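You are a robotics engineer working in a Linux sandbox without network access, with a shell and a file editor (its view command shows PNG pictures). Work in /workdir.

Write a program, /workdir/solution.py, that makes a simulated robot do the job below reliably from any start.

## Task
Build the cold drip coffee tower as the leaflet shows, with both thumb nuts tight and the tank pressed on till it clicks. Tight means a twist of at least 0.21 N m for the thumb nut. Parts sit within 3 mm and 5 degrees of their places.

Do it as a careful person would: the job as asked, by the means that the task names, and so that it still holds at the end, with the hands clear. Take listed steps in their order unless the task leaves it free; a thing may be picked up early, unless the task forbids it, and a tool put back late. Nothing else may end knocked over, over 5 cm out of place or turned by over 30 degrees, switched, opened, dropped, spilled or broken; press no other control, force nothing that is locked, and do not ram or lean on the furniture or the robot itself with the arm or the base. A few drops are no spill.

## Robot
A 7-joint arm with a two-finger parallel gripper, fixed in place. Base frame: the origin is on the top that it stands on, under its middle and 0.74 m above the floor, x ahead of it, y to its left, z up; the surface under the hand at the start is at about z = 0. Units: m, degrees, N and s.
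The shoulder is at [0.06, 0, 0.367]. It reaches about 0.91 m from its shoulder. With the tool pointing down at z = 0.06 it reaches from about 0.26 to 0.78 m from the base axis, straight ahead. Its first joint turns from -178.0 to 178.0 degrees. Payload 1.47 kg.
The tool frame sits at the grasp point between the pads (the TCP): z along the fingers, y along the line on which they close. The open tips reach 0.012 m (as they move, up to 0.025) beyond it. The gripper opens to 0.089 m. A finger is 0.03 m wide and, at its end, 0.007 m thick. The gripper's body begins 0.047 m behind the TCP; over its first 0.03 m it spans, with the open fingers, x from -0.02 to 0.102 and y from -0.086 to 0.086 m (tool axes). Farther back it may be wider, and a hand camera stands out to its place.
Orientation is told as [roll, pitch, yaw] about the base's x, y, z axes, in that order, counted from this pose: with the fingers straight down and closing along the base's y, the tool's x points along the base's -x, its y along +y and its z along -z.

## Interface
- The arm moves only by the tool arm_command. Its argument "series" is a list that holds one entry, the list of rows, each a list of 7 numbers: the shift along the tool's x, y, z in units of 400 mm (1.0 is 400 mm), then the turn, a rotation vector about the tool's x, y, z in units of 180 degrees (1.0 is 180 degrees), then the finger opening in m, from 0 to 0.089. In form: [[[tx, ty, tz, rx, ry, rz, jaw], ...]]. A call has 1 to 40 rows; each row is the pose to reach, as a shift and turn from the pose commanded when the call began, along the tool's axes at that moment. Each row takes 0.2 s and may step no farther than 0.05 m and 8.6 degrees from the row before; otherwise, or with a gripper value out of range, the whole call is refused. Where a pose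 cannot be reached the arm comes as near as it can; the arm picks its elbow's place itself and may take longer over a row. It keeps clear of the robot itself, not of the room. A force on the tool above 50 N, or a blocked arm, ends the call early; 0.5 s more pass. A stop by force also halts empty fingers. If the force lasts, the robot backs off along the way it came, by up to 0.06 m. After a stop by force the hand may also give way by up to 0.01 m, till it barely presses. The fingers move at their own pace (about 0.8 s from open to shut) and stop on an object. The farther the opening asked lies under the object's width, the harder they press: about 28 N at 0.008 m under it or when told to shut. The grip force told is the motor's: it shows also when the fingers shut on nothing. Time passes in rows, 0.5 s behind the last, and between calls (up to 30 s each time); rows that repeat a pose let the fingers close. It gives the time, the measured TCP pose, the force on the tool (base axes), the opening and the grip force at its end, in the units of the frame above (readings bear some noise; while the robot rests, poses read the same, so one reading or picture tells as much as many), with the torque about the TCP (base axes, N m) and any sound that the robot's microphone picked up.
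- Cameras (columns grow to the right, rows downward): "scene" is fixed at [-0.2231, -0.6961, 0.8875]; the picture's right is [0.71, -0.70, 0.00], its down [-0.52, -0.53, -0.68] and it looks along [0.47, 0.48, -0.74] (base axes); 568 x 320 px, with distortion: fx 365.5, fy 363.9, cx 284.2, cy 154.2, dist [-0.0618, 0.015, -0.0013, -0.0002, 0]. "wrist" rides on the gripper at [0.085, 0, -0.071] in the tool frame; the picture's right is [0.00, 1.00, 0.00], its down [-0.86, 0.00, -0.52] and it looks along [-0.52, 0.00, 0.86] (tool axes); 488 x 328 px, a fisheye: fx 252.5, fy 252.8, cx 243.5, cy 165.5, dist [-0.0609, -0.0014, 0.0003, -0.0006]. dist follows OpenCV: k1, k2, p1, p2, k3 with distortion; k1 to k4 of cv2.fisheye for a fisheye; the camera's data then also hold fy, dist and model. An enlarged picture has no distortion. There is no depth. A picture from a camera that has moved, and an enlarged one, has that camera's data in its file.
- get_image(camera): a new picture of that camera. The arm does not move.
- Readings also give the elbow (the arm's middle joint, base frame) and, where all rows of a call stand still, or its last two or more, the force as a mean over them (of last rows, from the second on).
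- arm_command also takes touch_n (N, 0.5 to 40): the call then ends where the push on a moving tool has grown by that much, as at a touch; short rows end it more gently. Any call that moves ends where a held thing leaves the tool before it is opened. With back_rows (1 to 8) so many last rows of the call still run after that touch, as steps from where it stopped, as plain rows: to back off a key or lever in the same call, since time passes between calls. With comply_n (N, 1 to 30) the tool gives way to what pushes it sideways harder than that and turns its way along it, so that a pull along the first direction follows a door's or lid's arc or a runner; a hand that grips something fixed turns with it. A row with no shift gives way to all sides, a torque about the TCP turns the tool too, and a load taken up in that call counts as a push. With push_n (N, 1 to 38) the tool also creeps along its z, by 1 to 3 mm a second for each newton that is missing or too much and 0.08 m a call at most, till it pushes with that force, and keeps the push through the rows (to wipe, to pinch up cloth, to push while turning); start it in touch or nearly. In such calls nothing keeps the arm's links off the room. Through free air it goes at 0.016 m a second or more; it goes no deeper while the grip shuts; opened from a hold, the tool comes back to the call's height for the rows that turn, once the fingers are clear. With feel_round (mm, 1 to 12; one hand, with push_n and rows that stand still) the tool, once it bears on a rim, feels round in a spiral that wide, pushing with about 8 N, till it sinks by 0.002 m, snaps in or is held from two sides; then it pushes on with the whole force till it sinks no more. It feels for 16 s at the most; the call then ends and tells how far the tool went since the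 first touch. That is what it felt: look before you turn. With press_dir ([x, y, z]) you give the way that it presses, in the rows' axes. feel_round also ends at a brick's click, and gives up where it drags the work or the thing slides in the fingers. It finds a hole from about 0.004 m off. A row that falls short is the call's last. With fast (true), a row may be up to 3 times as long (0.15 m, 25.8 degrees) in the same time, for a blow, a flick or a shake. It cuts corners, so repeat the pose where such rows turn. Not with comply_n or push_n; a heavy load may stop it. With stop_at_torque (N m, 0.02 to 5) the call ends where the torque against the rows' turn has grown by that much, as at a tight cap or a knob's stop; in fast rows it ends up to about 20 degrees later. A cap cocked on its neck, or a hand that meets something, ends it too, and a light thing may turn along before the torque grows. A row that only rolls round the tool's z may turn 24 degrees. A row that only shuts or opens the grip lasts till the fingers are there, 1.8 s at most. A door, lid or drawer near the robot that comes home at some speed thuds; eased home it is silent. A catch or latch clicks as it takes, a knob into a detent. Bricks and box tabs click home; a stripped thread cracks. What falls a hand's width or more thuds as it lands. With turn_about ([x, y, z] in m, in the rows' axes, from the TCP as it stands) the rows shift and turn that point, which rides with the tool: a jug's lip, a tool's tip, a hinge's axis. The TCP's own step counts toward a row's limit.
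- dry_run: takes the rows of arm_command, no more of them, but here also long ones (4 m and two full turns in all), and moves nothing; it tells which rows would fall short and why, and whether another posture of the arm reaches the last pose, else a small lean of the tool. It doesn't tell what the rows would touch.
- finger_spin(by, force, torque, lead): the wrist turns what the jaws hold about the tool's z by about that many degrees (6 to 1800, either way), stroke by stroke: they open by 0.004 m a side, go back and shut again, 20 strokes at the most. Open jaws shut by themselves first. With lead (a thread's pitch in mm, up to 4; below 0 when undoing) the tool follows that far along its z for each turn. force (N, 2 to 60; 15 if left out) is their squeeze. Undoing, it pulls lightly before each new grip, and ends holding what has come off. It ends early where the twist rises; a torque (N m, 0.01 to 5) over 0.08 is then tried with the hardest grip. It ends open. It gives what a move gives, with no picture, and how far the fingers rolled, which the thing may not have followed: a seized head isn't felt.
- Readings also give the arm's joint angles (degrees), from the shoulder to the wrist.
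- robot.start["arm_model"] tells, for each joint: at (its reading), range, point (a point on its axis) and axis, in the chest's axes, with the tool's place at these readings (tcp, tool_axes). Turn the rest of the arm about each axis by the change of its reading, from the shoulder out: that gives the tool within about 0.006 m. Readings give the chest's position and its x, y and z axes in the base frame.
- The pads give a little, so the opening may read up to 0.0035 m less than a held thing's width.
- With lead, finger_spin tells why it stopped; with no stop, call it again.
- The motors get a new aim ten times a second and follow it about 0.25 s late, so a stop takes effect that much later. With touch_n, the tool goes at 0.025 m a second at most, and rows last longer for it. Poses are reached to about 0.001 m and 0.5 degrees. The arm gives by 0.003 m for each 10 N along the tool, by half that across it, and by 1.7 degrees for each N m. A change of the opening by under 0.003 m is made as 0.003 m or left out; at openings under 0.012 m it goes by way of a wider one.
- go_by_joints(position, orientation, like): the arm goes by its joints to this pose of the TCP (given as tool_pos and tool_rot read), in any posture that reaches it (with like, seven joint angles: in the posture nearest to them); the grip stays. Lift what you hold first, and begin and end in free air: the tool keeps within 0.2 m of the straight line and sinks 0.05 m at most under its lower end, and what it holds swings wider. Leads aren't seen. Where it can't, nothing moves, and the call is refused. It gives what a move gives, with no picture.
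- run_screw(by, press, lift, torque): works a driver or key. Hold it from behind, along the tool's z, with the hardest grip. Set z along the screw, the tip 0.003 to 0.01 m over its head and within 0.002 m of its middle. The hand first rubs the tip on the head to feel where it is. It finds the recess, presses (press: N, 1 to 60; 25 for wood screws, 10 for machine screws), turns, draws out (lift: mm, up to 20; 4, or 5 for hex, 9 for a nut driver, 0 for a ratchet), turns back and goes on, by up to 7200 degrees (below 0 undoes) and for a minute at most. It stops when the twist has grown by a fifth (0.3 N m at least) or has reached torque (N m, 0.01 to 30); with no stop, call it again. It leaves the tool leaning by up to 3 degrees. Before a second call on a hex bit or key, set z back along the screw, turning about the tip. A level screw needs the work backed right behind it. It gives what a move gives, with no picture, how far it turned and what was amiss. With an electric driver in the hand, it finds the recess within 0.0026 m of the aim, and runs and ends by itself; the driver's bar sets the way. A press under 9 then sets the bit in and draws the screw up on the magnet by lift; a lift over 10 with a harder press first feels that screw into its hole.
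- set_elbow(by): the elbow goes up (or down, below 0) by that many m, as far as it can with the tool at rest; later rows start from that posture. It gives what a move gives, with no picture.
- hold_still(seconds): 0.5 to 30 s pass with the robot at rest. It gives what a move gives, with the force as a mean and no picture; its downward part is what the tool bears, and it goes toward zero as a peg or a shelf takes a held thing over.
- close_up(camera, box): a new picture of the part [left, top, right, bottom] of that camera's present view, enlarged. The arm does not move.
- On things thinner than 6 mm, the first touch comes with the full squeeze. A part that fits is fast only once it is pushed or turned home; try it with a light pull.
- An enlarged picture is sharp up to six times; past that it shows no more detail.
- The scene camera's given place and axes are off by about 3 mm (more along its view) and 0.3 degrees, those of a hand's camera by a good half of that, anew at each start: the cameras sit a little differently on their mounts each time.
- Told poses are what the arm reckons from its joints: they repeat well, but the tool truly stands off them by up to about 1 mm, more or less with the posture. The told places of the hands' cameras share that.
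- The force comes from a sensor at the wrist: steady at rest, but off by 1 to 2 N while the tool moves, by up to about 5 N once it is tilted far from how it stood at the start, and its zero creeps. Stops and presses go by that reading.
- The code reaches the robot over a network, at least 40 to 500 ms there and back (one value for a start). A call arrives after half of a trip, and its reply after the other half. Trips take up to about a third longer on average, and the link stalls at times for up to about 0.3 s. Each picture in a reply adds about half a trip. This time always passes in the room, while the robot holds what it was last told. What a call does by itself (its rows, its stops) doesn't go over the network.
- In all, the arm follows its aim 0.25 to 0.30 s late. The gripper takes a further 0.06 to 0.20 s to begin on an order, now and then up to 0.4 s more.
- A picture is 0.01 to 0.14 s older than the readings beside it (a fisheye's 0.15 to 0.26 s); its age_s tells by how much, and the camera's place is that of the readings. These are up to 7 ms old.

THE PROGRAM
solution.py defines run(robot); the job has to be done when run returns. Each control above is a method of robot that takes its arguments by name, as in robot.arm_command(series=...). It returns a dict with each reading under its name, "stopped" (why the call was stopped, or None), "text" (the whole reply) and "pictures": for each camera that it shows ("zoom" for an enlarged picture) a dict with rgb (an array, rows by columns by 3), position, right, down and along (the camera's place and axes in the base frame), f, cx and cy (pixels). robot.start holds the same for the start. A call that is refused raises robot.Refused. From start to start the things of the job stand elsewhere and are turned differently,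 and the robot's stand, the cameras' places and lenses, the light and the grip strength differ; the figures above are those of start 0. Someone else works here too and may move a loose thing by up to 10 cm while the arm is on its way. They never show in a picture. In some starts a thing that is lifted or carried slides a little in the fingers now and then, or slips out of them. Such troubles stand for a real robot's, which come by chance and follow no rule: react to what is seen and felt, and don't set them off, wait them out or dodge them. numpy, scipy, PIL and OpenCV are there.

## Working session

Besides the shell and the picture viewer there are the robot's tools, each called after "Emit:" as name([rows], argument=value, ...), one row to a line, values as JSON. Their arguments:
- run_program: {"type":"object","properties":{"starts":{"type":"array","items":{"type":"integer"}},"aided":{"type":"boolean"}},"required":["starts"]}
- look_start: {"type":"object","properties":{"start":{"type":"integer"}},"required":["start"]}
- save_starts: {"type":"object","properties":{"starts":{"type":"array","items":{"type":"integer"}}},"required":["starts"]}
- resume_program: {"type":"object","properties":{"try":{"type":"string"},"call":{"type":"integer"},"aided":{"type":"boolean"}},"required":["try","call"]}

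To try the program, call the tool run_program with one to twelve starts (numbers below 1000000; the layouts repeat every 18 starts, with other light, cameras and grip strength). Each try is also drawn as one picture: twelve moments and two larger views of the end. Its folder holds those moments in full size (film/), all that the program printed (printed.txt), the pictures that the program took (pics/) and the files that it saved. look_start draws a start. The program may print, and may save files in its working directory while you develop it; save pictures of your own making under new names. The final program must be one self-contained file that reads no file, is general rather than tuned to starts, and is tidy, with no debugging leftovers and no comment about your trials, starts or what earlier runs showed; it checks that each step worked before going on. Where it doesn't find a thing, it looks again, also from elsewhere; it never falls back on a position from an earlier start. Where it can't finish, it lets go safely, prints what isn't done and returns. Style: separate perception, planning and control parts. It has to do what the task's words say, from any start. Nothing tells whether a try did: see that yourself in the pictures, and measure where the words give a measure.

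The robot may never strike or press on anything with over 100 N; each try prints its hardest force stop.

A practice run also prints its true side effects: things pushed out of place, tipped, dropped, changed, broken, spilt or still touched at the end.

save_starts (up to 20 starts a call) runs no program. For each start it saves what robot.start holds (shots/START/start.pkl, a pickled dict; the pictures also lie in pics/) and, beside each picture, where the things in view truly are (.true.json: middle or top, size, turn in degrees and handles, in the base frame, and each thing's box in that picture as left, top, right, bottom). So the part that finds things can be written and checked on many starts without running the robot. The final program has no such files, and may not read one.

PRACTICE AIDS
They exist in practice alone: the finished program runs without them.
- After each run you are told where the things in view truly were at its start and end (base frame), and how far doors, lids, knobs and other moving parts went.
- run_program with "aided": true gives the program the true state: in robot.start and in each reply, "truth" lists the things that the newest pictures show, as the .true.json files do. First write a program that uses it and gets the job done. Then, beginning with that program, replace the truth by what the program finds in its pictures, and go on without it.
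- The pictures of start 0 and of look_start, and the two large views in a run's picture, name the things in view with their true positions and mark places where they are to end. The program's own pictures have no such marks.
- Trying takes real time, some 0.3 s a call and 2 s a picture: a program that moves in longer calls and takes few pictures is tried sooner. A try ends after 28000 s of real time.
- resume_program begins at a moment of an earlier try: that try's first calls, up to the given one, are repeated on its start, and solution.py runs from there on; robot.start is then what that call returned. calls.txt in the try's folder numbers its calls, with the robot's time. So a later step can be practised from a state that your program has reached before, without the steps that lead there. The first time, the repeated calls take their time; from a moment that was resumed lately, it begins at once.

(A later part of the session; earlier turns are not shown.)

```bash
cd /workdir; cat src/80_hand.py; sed -n 60,138p src/10_robot.py
```

```text
# ======================================================================================
# Control: taking parts and setting them down
# ======================================================================================

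class Astray(Trouble):
    """A part is not where it was; it should be somewhere round a point."""

    def __init__(self, message, around):
        super().__init__(message)
        self.around = around


class TowerShifted(Trouble):
    """The base is not where it was."""


class Hand:
    """Takes a part, keeps track of how it sits between the fingers, and lets go of it."""

    def __init__(self, arm, camera, planner):
        self.arm, self.camera, self.planner, self.world = arm, camera, planner, planner.world
        self.kind = self.hold = self.first_hold = self.seeming = self.origin = None
        self.way_out, self.free_level, self.in_sight = [], 0.0, True

    @property
    def part(self):
        return Thing(self.kind, self.arm.at @ inverse(self.hold.tool))

    @property
    def points(self):
        return load_points(self.kind, self.hold)

    def look(self, thing):
        return self.camera.zoom(thing.skin(0.01), 0.012)

    def _sight(self, move, views):
        """Adds a look at the part to the views, and gives the way's poses for where the part shows in them."""
        thing, way = move.thing, move.pick
        view = self.look(thing)
        if view is not None:
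            slack, screens = PROPPED if thing.propped else SHIFTED, self.world.standing(thing)
            views.append(view)
            seen, _ = local_fit(Thing(thing.kind, way.at), views, slack, screens)
            if len(views) > 1 and (seen is None or not borne_out(seen, [view], screens)):
                seen, _ = local_fit(Thing(thing.kind, way.at), [view], slack, screens)
            if seen is None:
                raise Astray(f"the {thing.kind.name} is not where it was", thing.middle)
            thing.at = self.world.grounded(seen).at
        poses = [(thing.at if views else way.at) @ inverse(way.at) @ T for T in way.poses]
        if gap(poses[-1], way.poses[-1])[0] > np.clip(way.room - 0.001, 0.002, 0.008):
            raise Trouble(f"the {thing.kind.name} stands aside from where it was expected")
        return poses

    def _feel_to(self, target, thing, step):
        if self.arm.line(target, step, touch_n=5) and gap(self.arm.at, target)[0] > 0.003:
            raise Astray(f"the hand met something on its way to the {thing.kind.name}", thing.middle)

    def _approach(self, move):
        """Goes by sight down the way to the part, all but its last leg, and gives the pose where that ends."""
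        views = []
        self.arm.set_jaw(move.pick.jaw)
        self.arm.travel(move.pick.joints, hand_points(move.pick.jaw)[::3])
        poses = self._sight(move, views)
        self.way_out = poses[-2::-1]
        for target in poses[1:-1]:
            self._feel_to(target, move.thing, 0.04)
        self.planner.failed_grasps.append(poses[-1])
        poses = self._sight(move, views)
        if gap(self.arm.aim, poses[-2])[0] > 0.0015:
            self.arm.go(poses[-2])
        self.way_out = poses[-2::-1]
        return poses[-1]

    def _gripped(self, thing, hold, view):
        """Where the part is once the pads have shut on it: midway between them, and on the ground as before."""
        across, planned = self.arm.at[:3, 1] * (1, 1, 0), thing.at @ hold.tool
        centred = shifted(planned, across * (across @ (self.arm.at - planned)[:3, 3])) @ inverse(hold.shut.tool)
        part = self.world.grounded(Thing(thing.kind, centred))
        from_above = view is not None and angle_between(part.middle - view.eye, -Z) < 55
        return from_above and local_fit(part, [view], GRIPPED, self.world.standing())[0] or part

    def take(self, move):
        """Takes the part and lifts it clear."""
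        thing, width = move.thing, move.hold.width
        self._feel_to(self._approach(move), thing, 0.003)
        self.arm.set_jaw(width - 0.012)
        self.arm.rest()
        if not -0.006 < self.arm.opening - width < 0.005:
            self.arm.set_jaw(move.pick.jaw)
            raise Astray(f"the fingers did not close on the {thing.kind.name}", thing.middle)
        self.planner.failed_grasps.clear()
        self.world.loose.remove(thing)
        view = self.look(thing)
        part = self._gripped(thing, move.hold, view)
        self.hold = self.first_hold = Hold(width, inverse(part.at) @ self.arm.at)
        self.seeming = inverse(self.arm.at) @ (self._fit_slid(part, view)[0] or part).at
        self.kind, self.origin = thing.kind, move.pick
        self.withdraw()
        self.check()

    def drag(self, move):
        """Draws the part along under the tips of the shut fingers."""
        touching = self._approach(move)
        self.arm.set_jaw(0.0)
        if not self.arm.line(touching, 0.0015, touch_n=3):
            self.lower(touching[2, 3] - 0.007, slowly=0.007, touch=3)
        self.way_out, self.free_level = [], move.pick.poses[0][2, 3]
        self.arm.line(shifted(self.arm.aim, -Z * 0.002))
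        self.arm.line(shifted(self.arm.aim, move.drag), 0.002, touch_n=12)
        self.planner.failed_grasps.clear()
        self.withdraw()

    def withdraw(self):
        """Goes back up into free air, the way it came."""
        for target in self.way_out:
            if target[2, 3] > self.arm.at[2, 3] + 0.002:
                self.arm.go(target)
        self.arm.rise(self.free_level)
        self.way_out, self.free_level = [], 0.0

    def holds(self):
        return self.hold is not None and self.arm.opening > self.hold.width - 0.007

    def _fit_held(self, part, view):
        if not part.kind.round:
            return local_fit(part, [view], TURNED)
        return local_fit(part, [view], HELD, frame=pose(part.middle, turn_between(Z, part.middle - view.eye)))

    def _fit_slid(self, part, view):
        if not part.kind.round:
            return local_fit(part, [view], TIPPED)
        seeds = part, Thing(part.kind, shifted(part.at, -Z * 0.013))
        near, sunk = (local_fit(seed, [view], SLID, frame=self.arm.at) for seed in seeds)
        return sunk if sunk[1] > near[1] + 0.1 else near

    def _fit_tipped(self, part, view):
        """The part fitted with all freedoms. A shelf is also tried tipped far about the place where it is pinched."""
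        pinch = self.arm.at @ pose(Z * apply(inverse(self.arm.at), part.middle)[2])
        tips = [] if part.kind.round else [turn(axis, angle) for axis in (X, Y, Z) for angle in (-22, -11, 11, 22)]
        seeds = [part] + [Thing(part.kind, pinch @ pose(axes=tip) @ inverse(pinch) @ part.at) for tip in tips]
        return max((local_fit(seed, [view], TIPPED) for seed in seeds), key=lambda found: found[1])

    def check(self):
        """Looks how the part sits in the fingers by now.

        Depth is hard to tell. So the part counts as slid only where that fits the picture clearly better than
        both the place where it was gripped and the place where it seemed to be then."""
        view, part = self.look(self.part), self.part
        if not self.holds():
            raise Trouble(f"the {self.kind.name} slipped out of the fingers")
        if view is None:
            return
        (held, firm), (slid, loose) = self._fit_held(part, view), self._fit_slid(part, view)
        firm = max(firm, self._fit_held(Thing(self.kind, self.arm.at @ self.seeming), view)[1])
        seen = (slid if loose > firm + 0.11 else held) or slid or self._fit_tipped(part, view)[0]
        self.in_sight = seen is not None
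        if self.in_sight and np.any(np.greater(gap(seen.at, part.at), (0.0005, 0.3))):
            self.hold = Hold(self.hold.width, inverse(seen.at) @ self.arm.at)

    def sits_badly(self):
        shift, angle = gap(self.hold.tool, self.first_hold.tool)
        return shift > 0.006 or angle > 7 or not (self.in_sight or self.kind.round)

    def lower(self, level, slowly, touch=4):
        """Lowers the tool to level, the last stretch slowly, and tells whether it touched something before."""
        for aim, step in ((level + slowly, 0.04), (level, 0.0015)):
            drop = self.arm.aim[2, 3] - aim
            if drop > 0.002 and self.arm.line(shifted(self.arm.aim, -Z * drop), step, touch_n=touch):
                return True
        return False

    def let_go(self, jaw):
        """Opens the fingers and gives the part as it was left. From then on, withdrawing takes the fingers well over it."""
        part = self.part
        self.arm.set_jaw(jaw)
        self.kind = self.hold = None
        lowest = apply(self.arm.at, finger_points(0.0))[:, 2].min()
        self.free_level = self.arm.at[2, 3] + max(s.top for s in part.solids) + 0.025 - lowest
        return part

    def way_to(self, goal, top):
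        """The way that brings the part to goal, or to just over it where the fingers reach lower than the part."""
        for over in (0, 0.0015, 0.003):
            way = self.planner.place(self.part, shifted(goal, Z * over), self.hold, top)
            if way is not None:
                return way
        raise Trouble(f"the {self.kind.name} is not held so that it can be put in its place")

    def set_down(self, spot):
        """Stands the part on the table at spot."""
        way = self.way_to(spot, SPOT_TOP)
        self.arm.travel(way.joints, self.points)
        self.check()
        tool = way.at @ self.hold.tool
        self.arm.go(shifted(tool, Z * (way.poses[0][2, 3] - tool[2, 3])))
        self.way_out = [self.arm.aim]
        self.lower(tool[2, 3] - 0.012, slowly=0.024)
        self.world.admit([Thing(self.let_go(way.jaw).kind, way.at)])
        self.withdraw()

    def put_back(self):
        """Leaves the part where it was taken."""
        way = self.origin
        self.arm.travel(way.joints, self.points)
        self.way_out = way.poses[-2::-1]
        for target in way.poses[1:]:
            if self.arm.line(target, 0.005, touch_n=4):
                break
        self.world.loose.append(Thing(self.let_go(way.jaw).kind, way.at))
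        self.withdraw()

    def empty(self):
        """Sets down what it holds, and rises into free air."""
        self.withdraw()
        if self.holds():
            spot = self.planner.spot_for(self.part, self.hold)
            self.put_back() if spot is None else self.set_down(spot)
class Kinematics:
    """The arm's joints and links, from the model that the robot tells."""

    # Balls round the links: the joint that carries them, their place in the straight arm, their radius.
    BALLS = [(1, (0.06, 0.105, 0.367), 0.07), (1, (0.06, 0.1, 0.45), 0.065), (1, (0.06, 0.04, 0.51), 0.06),
             (1, (0.06, 0.0, 0.56), 0.056), (2, (0.085, 0.0, 0.62), 0.056), (2, (0.112, -0.015, 0.66), 0.06),
             (3, (0.112, -0.095, 0.66), 0.062), (3, (0.075, -0.09, 0.71), 0.055), (3, (0.04, -0.055, 0.755), 0.054),
             (3, (0.035, 0.0, 0.78), 0.056), (3, (0.035, 0.0, 0.825), 0.052), (4, (0.035, -0.005, 0.87), 0.052),
             (4, (0.035, -0.04, 0.91), 0.046), (4, (0.035, -0.07, 0.955), 0.042), (4, (0.035, -0.07, 1.0), 0.046),
             (5, (0.035, -0.015, 1.003), 0.048), (5, (0.035, 0.025, 1.003), 0.048), (5, (0.0, 0.0, 1.025), 0.048),
             (5, (-0.041, 0.0, 1.005), 0.046)]

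    def __init__(self, start):
        model = start["arm_model"]
        chest = pose(start["chest position"], np.array(start["chest axes"]).T)
        self.range = np.array(model["range"], float) + (4, -4)
        self.range[3:] = (38, self.range[3, 1] + 2.5), (-115, 115), (-35, self.range[5, 1]), (-160, 160)
        self.axes = unit(np.array(model["axis"]) @ chest[:3, :3].T)
        self.points = apply(chest, model["point"])
        self.tool = chest @ pose(model["tcp"], Rotation.from_matrix(np.array(model["tool_axes"]).T).as_matrix())
        _, self.axes, self.points, self.tool = self._chain(-np.array(model["at"]))

    def _chain(self, joints):
        spins = Rotation.from_rotvec(self.axes * np.radians(joints)[:, None]).as_matrix()
        links = np.tile(np.eye(4), (7, 1, 1))
        links[:, :3, :3] = spins
        links[:, :3, 3] = self.points - np.einsum("nij,nj->ni", spins, self.points)
        for k in range(1, 7):
            links[k] = links[k - 1] @ links[k]
        axes = np.einsum("nij,nj->ni", links[:, :3, :3], self.axes)
        points = np.einsum("nij,nj->ni", links[:, :3, :3], self.points) + links[:, :3, 3]
        return links, axes, points, links[6] @ self.tool

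    def forward(self, joints):
        return self._chain(np.asarray(joints, float))[3]

    def balls(self, joints):
        links = self._chain(np.asarray(joints, float))[0]
        return (np.array([apply(links[k], place) for k, place, _ in self.BALLS]),
                np.array([radius for *_, radius in self.BALLS]))

    def _rates(self, joints):
        _, axes, points, tool = self._chain(joints)
        return tool, np.vstack([np.cross(axes, tool[:3, 3] - points).T, 0.3 * axes.T])

    def solve(self, target, guess, free=np.ones(7)):
        """Joint angles near guess that reach target with the free joints; None if it is out of reach."""
        joints = np.array(guess, float)
        for _ in range(25):
            tool, J = self._rates(joints)
            spin = Rotation.from_matrix(target[:3, :3] @ tool[:3, :3].T).as_rotvec()
            error = np.r_[target[:3, 3] - tool[:3, 3], 0.3 * spin]
            if np.linalg.norm(error) < 1e-4:
                return joints
            J = J * free
            step = np.degrees(J.T @ np.linalg.solve(J @ J.T + 2e-5 * np.eye(6), error))
            joints += step * min(1, 25 / np.abs(step).max())
        return None

    def allows(self, joints):
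        return joints is not None and ((joints >= self.range[:, 0]) & (joints <= self.range[:, 1])).all()

    def postures(self, target):
        """Elbow-up joint angles for a pose: first with the arm in one plane, then with the elbow swung aside."""
        wrist = target[:3, 3] - 0.25 * target[:3, 2] - SHOULDER
        azimuth, span = bearing(wrist), np.linalg.norm(wrist)
        bend = np.interp(span, (0.2, 0.45, 0.6, 0.72), (175, 135, 100, 50))
        lean = np.interp(span, (0.2, 0.45, 0.72), (-35, 0, 55))
        spin = wrap(180 + azimuth - bearing(target[:3, 1]) + 90)
        joints = self.solve(target, (azimuth, lean, 0, bend, 0, 180 - bend - lean, spin), np.arange(7) != 2)
        queue = [] if joints is None else [(joints, np.eye(7)[2] * (1, -1)[side], 0) for side in (0, 1)]
        for count, (joints, swing, steps) in enumerate(queue):
            if count and self.allows(wrap(joints)):
                yield wrap(joints)
            idle = np.linalg.svd(self._rates(joints)[1])[2][-1]
            idle *= np.sign(idle @ swing)
            further = self.solve(target, joints + 22 * idle) if steps < 7 else None
            if further is not None:
                queue.append((further, idle, steps + 1))
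```

View /workdir/runs/035_start187/film.png

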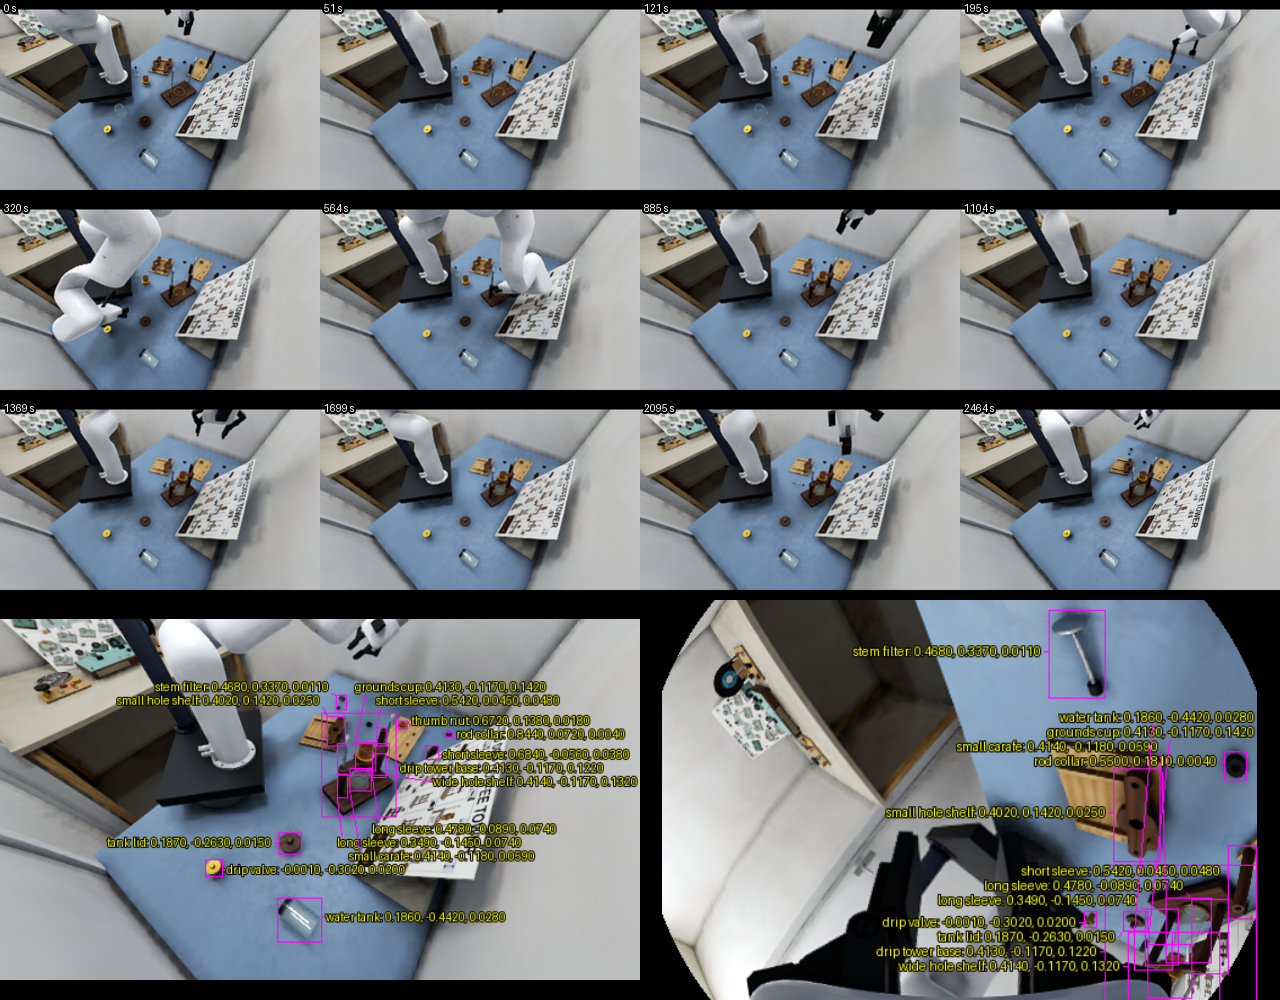

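```bash
cd /workdir; ls runs/035_start187/pics | grep png | sort -n | awk -F_ '{printf "%s%s ", $1, substr($2,1,1)}' | fold -w 200 | tail -12; cat dev/replan.py; cat dev/truthworld.py; cat dev/mont.py; sed -n 1,346p src/20_parts.py | grep -n "class \|def " 
```

```text
000s 000w 010w 021w 024w 028w 031w 035w 038w 042w 045w 049w 054z 055z 056z 057w 061z 062z 063z 064w 068z 069z 070z 071w 074z 075z 076z 077w 082z 083z 088z 089z 094z 095z 096z 100z 101z 103z 108z 109z 
114z 115z 119z 120z 126z 131z 135z 141z 146z 149z 150z 151z 163z 170z 174z 179z 184z 190z 191z 194z 195z 196z 207z 216z 221z 229w 233w 236w 240z 241z 247z 251z 255z 261z 264z 275z 279z 290w 293w 297w 
300z 301z 310z 314z 318z 324z 331z 332z 333z 336z 337z 338z 339z 347z 350z 356z 361z 365z 370z 375z 376z 377z 380z 381z 382z 383z 396z 407z 413z 416z 421z 425z 429z 434z 438z 441z 442z 452z 455z 460z 
464z 468z 473z 484w 487w 490w 493z 498z 504w 507w 510w 513w 516w 519w 522w 525w 528w 533w 537z 541z 544z 551w 554w 558w 561w 564w 567w 571w 574w 577w 581w 584w 587w 590w 593z 598z 602z 610w 613w 616w 
619z 624z 630w 636w 639w 642w 645w 648w 651w 654w 657w 660w 665z 669w 672w 675w 678w 681w 684w 687w 690w 693w 697w 702z 706z 709z 712w 715w 718w 721z 724z 730w 733w 737w 740w 743w 746w 750w 753w 756w 
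759w 763z 768z 772z 779w 782w 785w 788z 792z 796w 799w 802w 805w 809w 812w 815w 818w 821w 825w 829z 832z 835z 841w 844w 851w 854w 857w 860w 864w 867w 870w 873w 876w 879w 882w 885z 891z 895z 901w 904w 
907w 910z 914z 920w 926w 929w 933w 936w 939w 942w 945w 948w 951w 954z 958w 961w 964w 967w 970w 973w 976w 979w 982w 986w 991z 995z 998z 1001w 1004w 1007w 1010z 1014z 1018z 1025w 1028w 1031w 1035z 1039z
 1045w 1048w 1052w 1055w 1058w 1061w 1065w 1068w 1071w 1074w 1078z 1082w 1086w 1089w 1092w 1095w 1098w 1101w 1104w 1107w 1111w 1115z 1118z 1122w 1125w 1128w 1131z 1136z 1140z 1153w 1156w 1159w 1163z 1
166z 1169z 1170z 1173w 1177w 1180w 1183z 1187z 1191z 1195z 1200z 1203z 1212w 1215w 1218w 1221z 1226w 1229w 1232w 1235w 1238w 1241w 1244w 1248w 1251w 1255w 1259z 1265w 1268w 1276w 1279w 1282w 1285w 128
9w 1292w 1295w 1298w 1302z 1305w 1308w 1311w 1315w 1318w 1321w 1324w 1327w 1330w 1333w 1336w 1339w 1343w 1347z 1351z 1355z 1359z 1364z 1370z # replan.py RUN : plan the next move from end.pkl
exec(open('/workdir/dev/why.py').read())
def endworld(run):
    d=pickle.load(open(glob.glob(f'/workdir/runs/{run}*/end.pkl')[0],'rb')); w=_unworld(d['world']); w.loose=[w.grounded(t) for t in w.loose]
    return w,Planner(Kinematics(d['start']),w)
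if __name__=='__main__':
  for run in sys.argv[1:]:
    w,p=endworld(run); step=STEPS[len(w.built)]
    print(run,[_s(t) for t in w.loose_of(step.kind)])
    m=why(lambda:p.move(w.loose_of(step.kind),step.seat(w.mate(step))))
    print(m if isinstance(m,Exception) else (_s(m.thing),_hs(m),m.pick.room,m.spot if m.spot is None else _s(Thing(m.thing.kind,m.spot))))

NAMES={'drip tower base':BASE,'drip valve':VALVE,'grounds cup':CUP,'long sleeve':LONG_SLEEVE,'rod collar':COLLAR,'short sleeve':SHORT_SLEEVE,'small carafe':CARAFE,'small hole shelf':SMALL_SHELF,'stem filter':FILTER,'tank lid':LID,'thumb nut':NUT,'water tank':TANK,'wide hole shelf':WIDE_SHELF}
def true_thing(t):
    k=NAMES[t['name']]; R=turn(Z,t['yaw'])@turn(Y,t['tilt'])
    c=np.array(t['centre'],float)
    if t['tilt']==0:
        c[2]=t['foot_top_z'][0]; return Thing(k,pose(c,R))
    return Thing(k,pose(c-R[:,2]*k.height/2,R))
def true_world(table,truth):
    w=World(table)
    for t in truth:
        if t['name']=='leaflet':
            T=pose(np.array(t['centre'])*(1,1,0),turn(Z,t['yaw']))
            if T[:3,1]@table.at[:3,0]<0: T=T@pose(axes=turn(Z,180))
            w.fixtures+=[Solid(T@pose((0,-0.0965+0.074,0.129),turn(X,-30)),(0.21,0.003,0.15)),box((-0.21,0.21),(0,0.097),(0,0.18)).moved(T)]
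        elif t['name'] in NAMES:
            th=true_thing(t)
            if th.kind is BASE: w.base=th
            else: w.loose.append(th)
        elif t['name']=='parts board': w.boards.append(Thing(PEG_BOARD,pose(np.array(t['centre'])*(1,1,0),turn(Z,t['yaw']))))
    if len(w.fixtures)==0: w.fixtures.append(box((0.17,1),(-0.33,0.12),(0.02,0.29)).moved(table.at))
    sh=[t for t in w.loose if t.kind in (WIDE_SHELF,SMALL_SHELF)]
    if len(sh)==2: w.boards.append(Thing(RACK,shifted(between(sh[0].at,sh[1].at,0.5),-Z*0.02)))
    return w
def seats():
    b=PLATE_TOP
    return [(LONG_SLEEVE,-ROD_X,b),(LONG_SLEEVE,ROD_X,b),(CARAFE,0,b),(WIDE_SHELF,0,b+.105),(CUP,0,b+.089),(FILTER,0,b+.092),(SHORT_SLEEVE,-ROD_X,b+.115),(SHORT_SLEEVE,ROD_X,b+.115),
      (SMALL_SHELF,0,b+.19),(COLLAR,-ROD_X,b+.2),(COLLAR,ROD_X,b+.2),(NUT,-ROD_X,b+.208),(NUT,ROD_X,b+.208),(VALVE,0,b+.18),(TANK,0,b+.211),(LID,0,b+.286)]
import cv2,numpy as np,sys,glob
def mont(files,out,cols=4,size=None):
    ims=[cv2.imread(f) if isinstance(f,str) else f for f in files]
    h=max(i.shape[0] for i in ims); w=max(i.shape[1] for i in ims)
    ims=[cv2.copyMakeBorder(i,0,h-i.shape[0],0,w-i.shape[1],cv2.BORDER_CONSTANT) for i in ims]
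    for f,i in zip(files,ims):
        if isinstance(f,str): cv2.putText(i,f.split('/')[-1][:-4],(3,14),0,0.45,(0,255,255),1)
    while len(ims)%cols: ims.append(np.zeros_like(ims[0]))
    M=np.vstack([np.hstack(ims[k:k+cols]) for k in range(0,len(ims),cols)])
    if size: M=cv2.resize(M,None,fx=size,fy=size,interpolation=cv2.INTER_AREA)
    cv2.imwrite(out,M)
if __name__=='__main__':
    mont(sys.argv[3:],'dev/v.png',int(sys.argv[1]),float(sys.argv[2]))
11:class Hold:
20:    def shut(self):
24:def tip_hold(width, level, pitch=0.0):
32:def mid_hold(width, level, pitch):
37:def rim_hold(width, radius, yaw=0.0, roll=0.0):
44:class Kind:
61:    def height(self):
65:    def radius(self):
69:    def edge_step(self):
73:    def clear(self):
77:    def profile(self):
83:    def stances(self):
94:    def stages(self, tilt):
100:    def resting(self, tilt):
108:def stack(*steps):
114:def rims(radius, *levels, x=0.0):
118:def upright(width, level):
122:def shelf(name, bore, fitting, fetching=()):
130:def sleeve(name, length, fitting):
179:class Step:
191:    def deep(self):
194:    def seat(self, mate):
199:def on_rods(kind, level, proud=0.0):
219:class Thing:
224:    def solids(self):
228:    def middle(self):
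232:    def tilt(self):
236:    def propped(self):
239:    def skin(self, step):
242:    def levelled(self):
250:    def fetching_holds(self, leans):
268:class World:
280:    def standing(self, without=None):
284:    def solids(self, without=None):
290:    def screens(self):
296:    def shunned(self):
300:    def board_solids(self):
304:    def ground(self, points):
312:    def grounded(self, thing):
317:    def in_tower(self, thing):
322:    def loose_of(self, kind):
325:    def mate(self, step):
328:    def missing(self):
336:    def admit(self, things):
342:    def move_tower(self, at):
```

```bash
cd /workdir; cat src/20_parts.py
```

```text
# ======================================================================================
# Models: the parts. Each part's frame sits in the middle of its foot, with z up as built in.
# ======================================================================================

PLATE_TOP, ROD_X, ROD_TOP, THREAD = 0.022, 0.07, 0.243, 0.021


@dataclass(frozen=True, eq=False)
class Hold:
    """A way to hold a part: the part's width between the pads, and the tool's pose in the part's frame.

    Pads that meet the part askew mostly turn it flat against them as they shut; then the tool's pose becomes squared."""
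    width: float
    tool: np.ndarray
    squared: np.ndarray = None

    @property
    def shut(self):
        return self if self.squared is None else Hold(self.width, self.squared)


def tip_hold(width, level, pitch=0.0):
    """The pads reach down to level; pitched, they hold near their low corner."""
    aside = 0.007 * np.clip(pitch / 20, -1, 1)
    rise = (0.0155 - abs(aside)) * abs(np.sin(np.radians(pitch)))
    axes = tool_axes(0, pitch)
    return Hold(width, pose(Z * (level + rise) - axes @ (-aside, 0, finger_reach(width)), axes))


def mid_hold(width, level, pitch):
    """The middle of the pads lies on the part's axis at level."""
    return Hold(width, pose(Z * level, tool_axes(0, pitch)))


def rim_hold(width, radius, yaw=0.0, roll=0.0):
    """The pads hold a shelf's ring down to its underside, radius away from its middle."""
    pinch, reach = heading(yaw + 90) * radius + Z * 0.005, finger_reach(width) - 0.004 - 0.00015 * abs(roll)
    return Hold(width, *(pose(pinch - axes[:, 2] * reach, axes) for axes in (tool_axes(yaw, 0, roll), tool_axes(yaw))))


@dataclass(eq=False)
class Kind:
    """Fitting holds serve to build the part in, fetching holds only to bring it out of a tight place.
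    At its waists (a width and a level each) it can be taken however it lies.

    Marks are rims that show in pictures but take up no room of their own. Deck is the level at which it carries parts."""
    name: str
    solids: list
    marks: list = ()
    fitting: list = ()
    waists: list = ()
    fetching: list = ()
    round: bool = True
    reversible: bool = False
    rolls: bool = False
    deck: float = 0.0

    @cached_property
    def height(self):
        return max(s.top for s in (*self.solids, *self.marks))

    @cached_property
    def radius(self):
        return max(np.hypot(*s.skin(0.05)[:, :2].T).max() for s in self.solids)

    @property
    def edge_step(self):
        return np.clip(max(max(s.half[:-1]) for s in self.solids) / 12, 0.0012, 0.008)

    @property
    def clear(self):
        return any(s.material == "glass" for s in self.solids)

    @cached_property
    def profile(self):
        """The corners of a round part's section, about its middle."""
        return np.array([(side * s.half[0], s.at[2, 3] + end * s.half[1] - self.height / 2)
                         for s in self.solids for side in (-1, 1) for end in (-1, 1)])

    @cached_property
    def stances(self):
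        """The tilts at which it can rest on a level top; upright first."""
        tilts = [0]
        if self.round:
            hull = ConvexHull(self.profile)
            for (a, b), (out, up, offset) in zip(self.profile[hull.simplices], hull.equations):
                steady = a @ (b - a) < 0 < b @ (b - a) and np.linalg.norm(b - a) > 0.6 * -offset
                if steady and out > -0.01 and up > -0.99 and not (self.reversible and up > 0.99):
                    tilts.append(round(np.degrees(np.arctan2(abs(out), -up))))
        return tilts

    def stages(self, tilt):
        """The tilts at which it may be let go on its way from that tilt to standing upright, the best first."""
        tilt = min(tilt, 180 - tilt) if self.reversible else tilt
        falls_upright = self.height < 1.1 * self.radius and tilt > 60
        return [0] + [35] * int(falls_upright) + sorted(stance for stance in self.stances[1:] if stance < tilt + 10)

    def resting(self, tilt):
        """Its pose at that tilt on a level top, with its middle over the origin."""
        if not tilt:
            return np.eye(4)
        axes = turn(Y, tilt)
        return pose(-Z * (self.profile @ axes[2, ::2]).min() - axes[:, 2] * self.height / 2, axes)


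def stack(*steps):
    """Cylinders on top of each other, each given by its radius, the level of its top and its material."""
    levels = [0.0] + [step[1] for step in steps]
    return [cylinder(radius, levels[k:k + 2], material=material) for k, (radius, _, material) in enumerate(steps)]


def rims(radius, *levels, x=0.0):
    return [cylinder(radius, (level, level), x, material="rim") for level in levels]


def upright(width, level):
    return [tip_hold(width, level, pitch) for pitch in (0, -12, 12, -22, 22)]


def shelf(name, bore, fitting, fetching=()):
    thick = (0, 0.01)
    solids = [box((-ROD_X, ROD_X), (-0.014, 0.014), thick, "walnut"), cylinder(0.029, thick, material="walnut")]
    return Kind(name, solids + [cylinder(0.014, thick, x, material="walnut") for x in (-ROD_X, ROD_X)],
                rims(bore, *thick) + rims(0.0046, *thick, x=-ROD_X) + rims(0.0046, *thick, x=ROD_X), fitting,
                fetching=fetching, round=False, reversible=True)


def sleeve(name, length, fitting):
    return Kind(name, stack((0.0104, length, "walnut")), rims(0.005, 0, length), fitting,
                [(0.021, length - 0.024), (0.021, length - 0.01)], reversible=True, rolls=True)


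LEAFLET_FOOT = Kind("leaflet", [box((-0.21, 0.21), (-0.0965, 0.0965), (0, 0.002), "anything")], round=False)
LEAFLET = Kind("leaflet", [Solid(pose((0, -0.0215, 0.133), turn(X, -30)), (0.21, 0.001, 0.15))], round=False)
LEAFLET_PROP = [box((-0.21, 0.21), (-0.0965 + 0.577 * top, 0.097), (0, top)) for top in (0.01, 0.05, 0.11, 0.17)]
PEG_BOARD = Kind("peg board", [box((-0.125, 0.125), (-0.055, 0.055), (0, 0.01), "beech")], round=False, deck=0.01)
PEGS = [cylinder(0.004, (0.01, 0.026), x, 0.032) for x in (-0.105, -0.035, 0.035, 0.105)]
RACK = Kind("shelf rest", [box((-0.09, 0.09), (-0.07, 0.07), (0, 0.008), "wood")]
            + [box((x - 0.004, x + 0.004), (-0.06, 0.06), (0.008, 0.02)) for x in (-0.056, 0.056)], round=False, deck=0.02)
BASE = Kind("base", [box((-0.1, 0.1), (-0.056, 0.056), (0.002, PLATE_TOP - 0.0015), "walnut")]
            + [cylinder(0.004, (PLATE_TOP, ROD_TOP - 0.0013), x) for x in (-ROD_X, ROD_X)],
            rims(0.0339, 0.0275) + rims(0.03, 0.0275) + rims(0.003, ROD_TOP, x=-ROD_X) + rims(0.003, ROD_TOP, x=ROD_X),
            round=False, deck=PLATE_TOP)
ROD = Kind("rod", [cylinder(0.004, (0.17, 0.2215)), cylinder(0.004, (0.2215, ROD_TOP - 0.0013), material="white")],
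           rims(0.003, ROD_TOP))
RODS = Kind("rods", *([s.moved(pose(X * x)) for x in (-ROD_X, ROD_X) for s in group] for group in (ROD.solids, ROD.marks)),
            round=False)
LONG_SLEEVE = sleeve("long sleeve", 0.105, [mid_hold(0.021, 0.085, -45), mid_hold(0.021, 0.085, -55)])
SHORT_SLEEVE = sleeve("short sleeve", 0.075, [tip_hold(0.021, 0.052), mid_hold(0.021, 0.06, -45)])
WIDE_SHELF = shelf("wide-hole shelf", 0.0205, [rim_hold(0.0155, radius) for radius in (0.0213, -0.0213)],
                   [rim_hold(0.0155, radius, roll=roll)
                    for roll in (8, -8, 15, -15, 22, -22, 30, -30) for radius in (0.0213, -0.0213)])
SMALL_SHELF = shelf("small-hole shelf", 0.0105, [rim_hold(0.058, 0, yaw) for yaw in (0, 15, -15)])
CARAFE = Kind("carafe", [cylinder(0.0262, (0, 0.0026), material="glass", sharp=()),
                         cylinder(0.0279, (0.0026, 0.045), material="glass", sharp=(-1,)),
                         cylinder(0.0232, (0.045, 0.0741), material="glass", sharp=(1,))],
              rims(0.0216, 0.0749) + rims(0.0256, 0.0036),
              upright(0.056, 0.03) + [mid_hold(0.056, 0.042, pitch) for pitch in (45, -45)], [(0.056, 0.04), (0.056, 0.02)])
CUP = Kind("grounds cup", stack((0.0193, 0.028, "amber"), (0.0254, 0.0395, "brass"), (0.0194, 0.066, "amber")),
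           rims(0.0166, 0.066), upright(0.039, 0.041), [(0.051, 0.034)])
FILTER = Kind("stem filter", stack((0.0154, 0.003, "white"), (0.0024, 0.065, "white"), (0.0069, 0.075, "black")),
              rims(0.0057, 0.076), upright(0.014, 0.0645), [(0.014, 0.07)])
COLLAR = Kind("collar", stack((0.012, 0.008, "black")), rims(0.0053, 0, 0.008),
              upright(0.024, 0.0015), [(0.024, 0.004)], reversible=True)
NUT = Kind("thumb nut", stack((0.0088, 0.005, "brass"), (0.0147, 0.015, "brass")), rims(0.005, 0, 0.015),
           [tip_hold(0.03, 0.004)], [(0.03, 0.01)])
VALVE = Kind("drip valve", stack((0.0096, 0.02, "brass"), (0.0177, 0.031, "brass"), (0.0057, 0.039, "brass")),
             rims(0.0046, 0.04), upright(0.036, 0.0215), [(0.036, 0.0255)])
TANK = Kind("tank", stack((0.0198, 0.0115, "black"), (0.0278, 0.08, "glass")), rims(0.0065, 0, 0.0115) + rims(0.0248, 0.08),
            upright(0.056, 0.04)[:3], [(0.056, 0.05), (0.056, 0.025)], rolls=True)
LID = Kind("lid", stack((0.0247, 0.006, None), (0.029, 0.0107, "walnut"), (0.0089, 0.0275, "walnut")),
           rims(0.028, 0.012) + rims(0.007, 0.03), upright(0.018, 0.014), [(0.058, 0.0085)])
SOMETHING = Kind("something", stack((0.014, 0.01, "anything")))


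@dataclass(eq=False)
class Step:
    """A step of the leaflet: a part goes onto its mate, at x along and level over the mate's foot.

    It meets the mate depth above its seat. A part that has to be fastened first comes to rest proud of its seat."""
    kind: Kind
    mate: Kind
    level: float
    depth: float
    x: float = 0.0
    proud: float = 0.0

    @property
    def deep(self):
        return self.depth > self.proud + 0.012

    def seat(self, mate):
        return pose(apply(mate.at, (self.x, 0, mate.kind.height / 2)) + Z * (self.level - mate.kind.height / 2),
                    turn(Z, bearing(mate.at[:3, 0])))


def on_rods(kind, level, proud=0.0):
    return [Step(kind, BASE, level, ROD_TOP - level, x, proud) for x in (-ROD_X, ROD_X)]


STEPS = [*on_rods(LONG_SLEEVE, PLATE_TOP),
         Step(CARAFE, BASE, PLATE_TOP, 0.006),
         Step(WIDE_SHELF, BASE, 0.127, ROD_TOP - 0.127),
         Step(CUP, WIDE_SHELF, -0.018, 0.028),
         Step(FILTER, CUP, 0.004, 0.062),
         *on_rods(SHORT_SLEEVE, 0.137),
         Step(SMALL_SHELF, BASE, 0.212, ROD_TOP - 0.212),
         *on_rods(COLLAR, 0.222),
         *on_rods(NUT, 0.230, proud=0.007),
         Step(VALVE, SMALL_SHELF, -0.01, 0.02),
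         Step(TANK, VALVE, 0.031, 0.009, proud=0.002),
         Step(LID, TANK, 0.074, 0.006)]
PARTS = [step.kind for step in STEPS]


@dataclass(eq=False)
class Thing:
    kind: Kind
    at: np.ndarray

    @property
    def solids(self):
        return [s.moved(self.at) for s in self.kind.solids]

    @property
    def middle(self):
        return apply(self.at, Z * self.kind.height / 2)

    @property
    def tilt(self):
        return angle_between(self.at[:3, 2], Z)

    @property
    def propped(self):
        return min(abs(self.tilt - tilt) for tilt in (0, 90, 180)) > 2.5

    def skin(self, step):
        return np.vstack([s.skin(step) for s in self.solids])

    def levelled(self):
        """A round part that lies or leans, turned about its own axis till its y axis is level."""
        axis = self.at[:3, 2]
        if abs(axis[2]) > 0.95 or not self.kind.round:
            return self
        level = unit(np.cross(Z, axis))
        return Thing(self.kind, pose(self.at[:3, 3], np.column_stack([np.cross(level, axis), level, axis])))

    def fetching_holds(self, leans):
        """Holds that keep the pads over the ground that it rests on: across a waist, or end to end.

        Where it lies, shallow holds follow the deep ones."""
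        kind, at, floor = self.kind, self.levelled().at, self.skin(0.004)[:, 2].min()
        yaws = (-90, 90) if abs(at[2, 2]) <= 0.95 else (-90,)
        grips = [(*waist, yaw) for waist in kind.waists for yaw in yaws]
        if abs(self.tilt - 90) < 8 and kind.height < OPEN - 0.008:
            grips += [(kind.height, kind.height / 2, yaw) for yaw in (0, 180)]
        holds = list(kind.fetching)
        for depth, lean, (width, level, yaw) in itertools.product((0.018, 0.005)[:1 + (self.tilt > 45)], leans, grips):
            point = apply(at, Z * level)
            over = pose(point * (1, 1, 0), turn(Z, bearing(at[:3, 1]) + yaw))
            holds.append(Hold(width, inverse(at) @ over @ tip_hold(width, max(floor + 0.0015, point[2] - depth), lean).tool))
        return holds


@dataclass
class World:
    """What is known of the room. Boards are low and may carry parts; fixtures are all else that stands there.

    Up to the level unknown, anything may stand anywhere on the table."""
    table: Solid
    unknown: float = 0.27
    fixtures: list = field(default_factory=list)
    boards: list = field(default_factory=list)
    base: Thing = None
    loose: list = field(default_factory=list)
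    built: list = field(default_factory=list)

    def standing(self, without=None):
        things = [t for t in [self.base] + self.loose + self.built if t is not None and t is not without]
        return self.fixtures + [s for thing in things for s in thing.solids]

    def solids(self, without=None):
        depth, width, _ = self.table.half
        walls = [box((depth, depth + 1), (-2, 2), (0, 3)), box((-2, 2), (width, width + 1), (0, 3)),
                 box((-2, 2), (-width - 1, -width), (0, 3))]
        return [wall.moved(self.table.at) for wall in walls] + self.standing(without)

    def screens(self):
        """What hides missing parts in pictures. The base's plate does so only for those of its own wood."""
        if self.base is None or any(s.material == "walnut" for kind in self.missing() for s in kind.solids):
            return STAND + self.standing()
        return STAND + self.standing(without=self.base) + self.base.solids[1:]

    def shunned(self):
        """What the arm keeps away from on its longer ways."""
        return self.solids() + [self.table.grown(0, self.unknown)]

    def board_solids(self):
        solids = [s for board in self.boards for s in board.solids]
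        return solids + [peg.moved(board.at) for board in self.boards if board.kind is PEG_BOARD for peg in PEGS]

    def ground(self, points):
        """The level at which a part rests over each point."""
        level = np.zeros(points.shape[:-1])
        for board in filter(None, self.boards + [self.base]):
            over = (np.abs(apply(inverse(board.at), points)[..., :2]) < board.kind.solids[0].half[:2]).all(-1)
            level = np.where(over, board.kind.deck, level)
        return level

    def grounded(self, thing):
        """The thing set exactly on the ground, if it is near it."""
        over = thing.skin(0.004)[:, 2].min() - self.ground(thing.middle)
        return Thing(thing.kind, shifted(thing.at, -Z * over * (abs(over) < 0.003)))

    def in_tower(self, thing):
        """Whether thing sits on one of the rods, or in the middle between them."""
        place = apply(inverse(self.base.at), thing.middle)
        return min(np.hypot(place[0] - x, place[1]) for x in (-ROD_X, 0, ROD_X)) < 0.015

    def loose_of(self, kind):
        return [thing for thing in self.loose if thing.kind is kind]

    def mate(self, step):
        return next(thing for thing in [self.base] + self.built if thing.kind is step.mate)

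    def missing(self):
        """The kinds of the parts whose whereabouts are not known."""
        kinds = list(PARTS)
        for thing in self.built + self.loose:
            if thing.kind in kinds:
                kinds.remove(thing.kind)
        return kinds

    def admit(self, things):
        """Enters things as loose, as far as parts of their kinds are missing."""
        for thing in things:
            if thing.kind in self.missing():
                self.loose.append(self.grounded(thing))

    def move_tower(self, at):
        """Slides the base over the table to a new pose, with all that is built on it."""
        change = shifted(at, Z * (self.base.at - at)[2, 3]) @ inverse(self.base.at)
        for thing in [self.base] + self.built:
            thing.at = change @ thing.at
```

```bash
cd /workdir/runs/035_start187/pics; python3 ../../../dev/mont.py 6 0.55 464_zoom.png 468_zoom.png 473_zoom.png 593_zoom.png 598_zoom.png 602_zoom.png 763_zoom.png 768_zoom.png 772_zoom.png 1010_zoom.png 1014_zoom.png 1018_zoom.png 1131_zoom.png 1136_zoom.png 1140_zoom.png 1195_zoom.png 1200_zoom.png 1203_zoom.png 1347_zoom.png 1351_zoom.png 1355_zoom.png 1359_zoom.png 1364_zoom.png 1370_zoom.png 2>&1 | tail -1; ls dev 2>/dev/null; cd /workdir; python3 dev/mont.py 6 0.5 $(for n in 464 468 473 593 598 602 763 768 772 1010 1014 1018 1131 1136 1140 1195 1200 1203 1347 1351 1355 1359 1364 1370; do echo runs/035_start187/pics/${n}_zoom.png; done); python3 -c "
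import cv2; print(cv2.imread('/workdir/dev/v.png').shape)"
```

```text
(976, 1464, 3)
```

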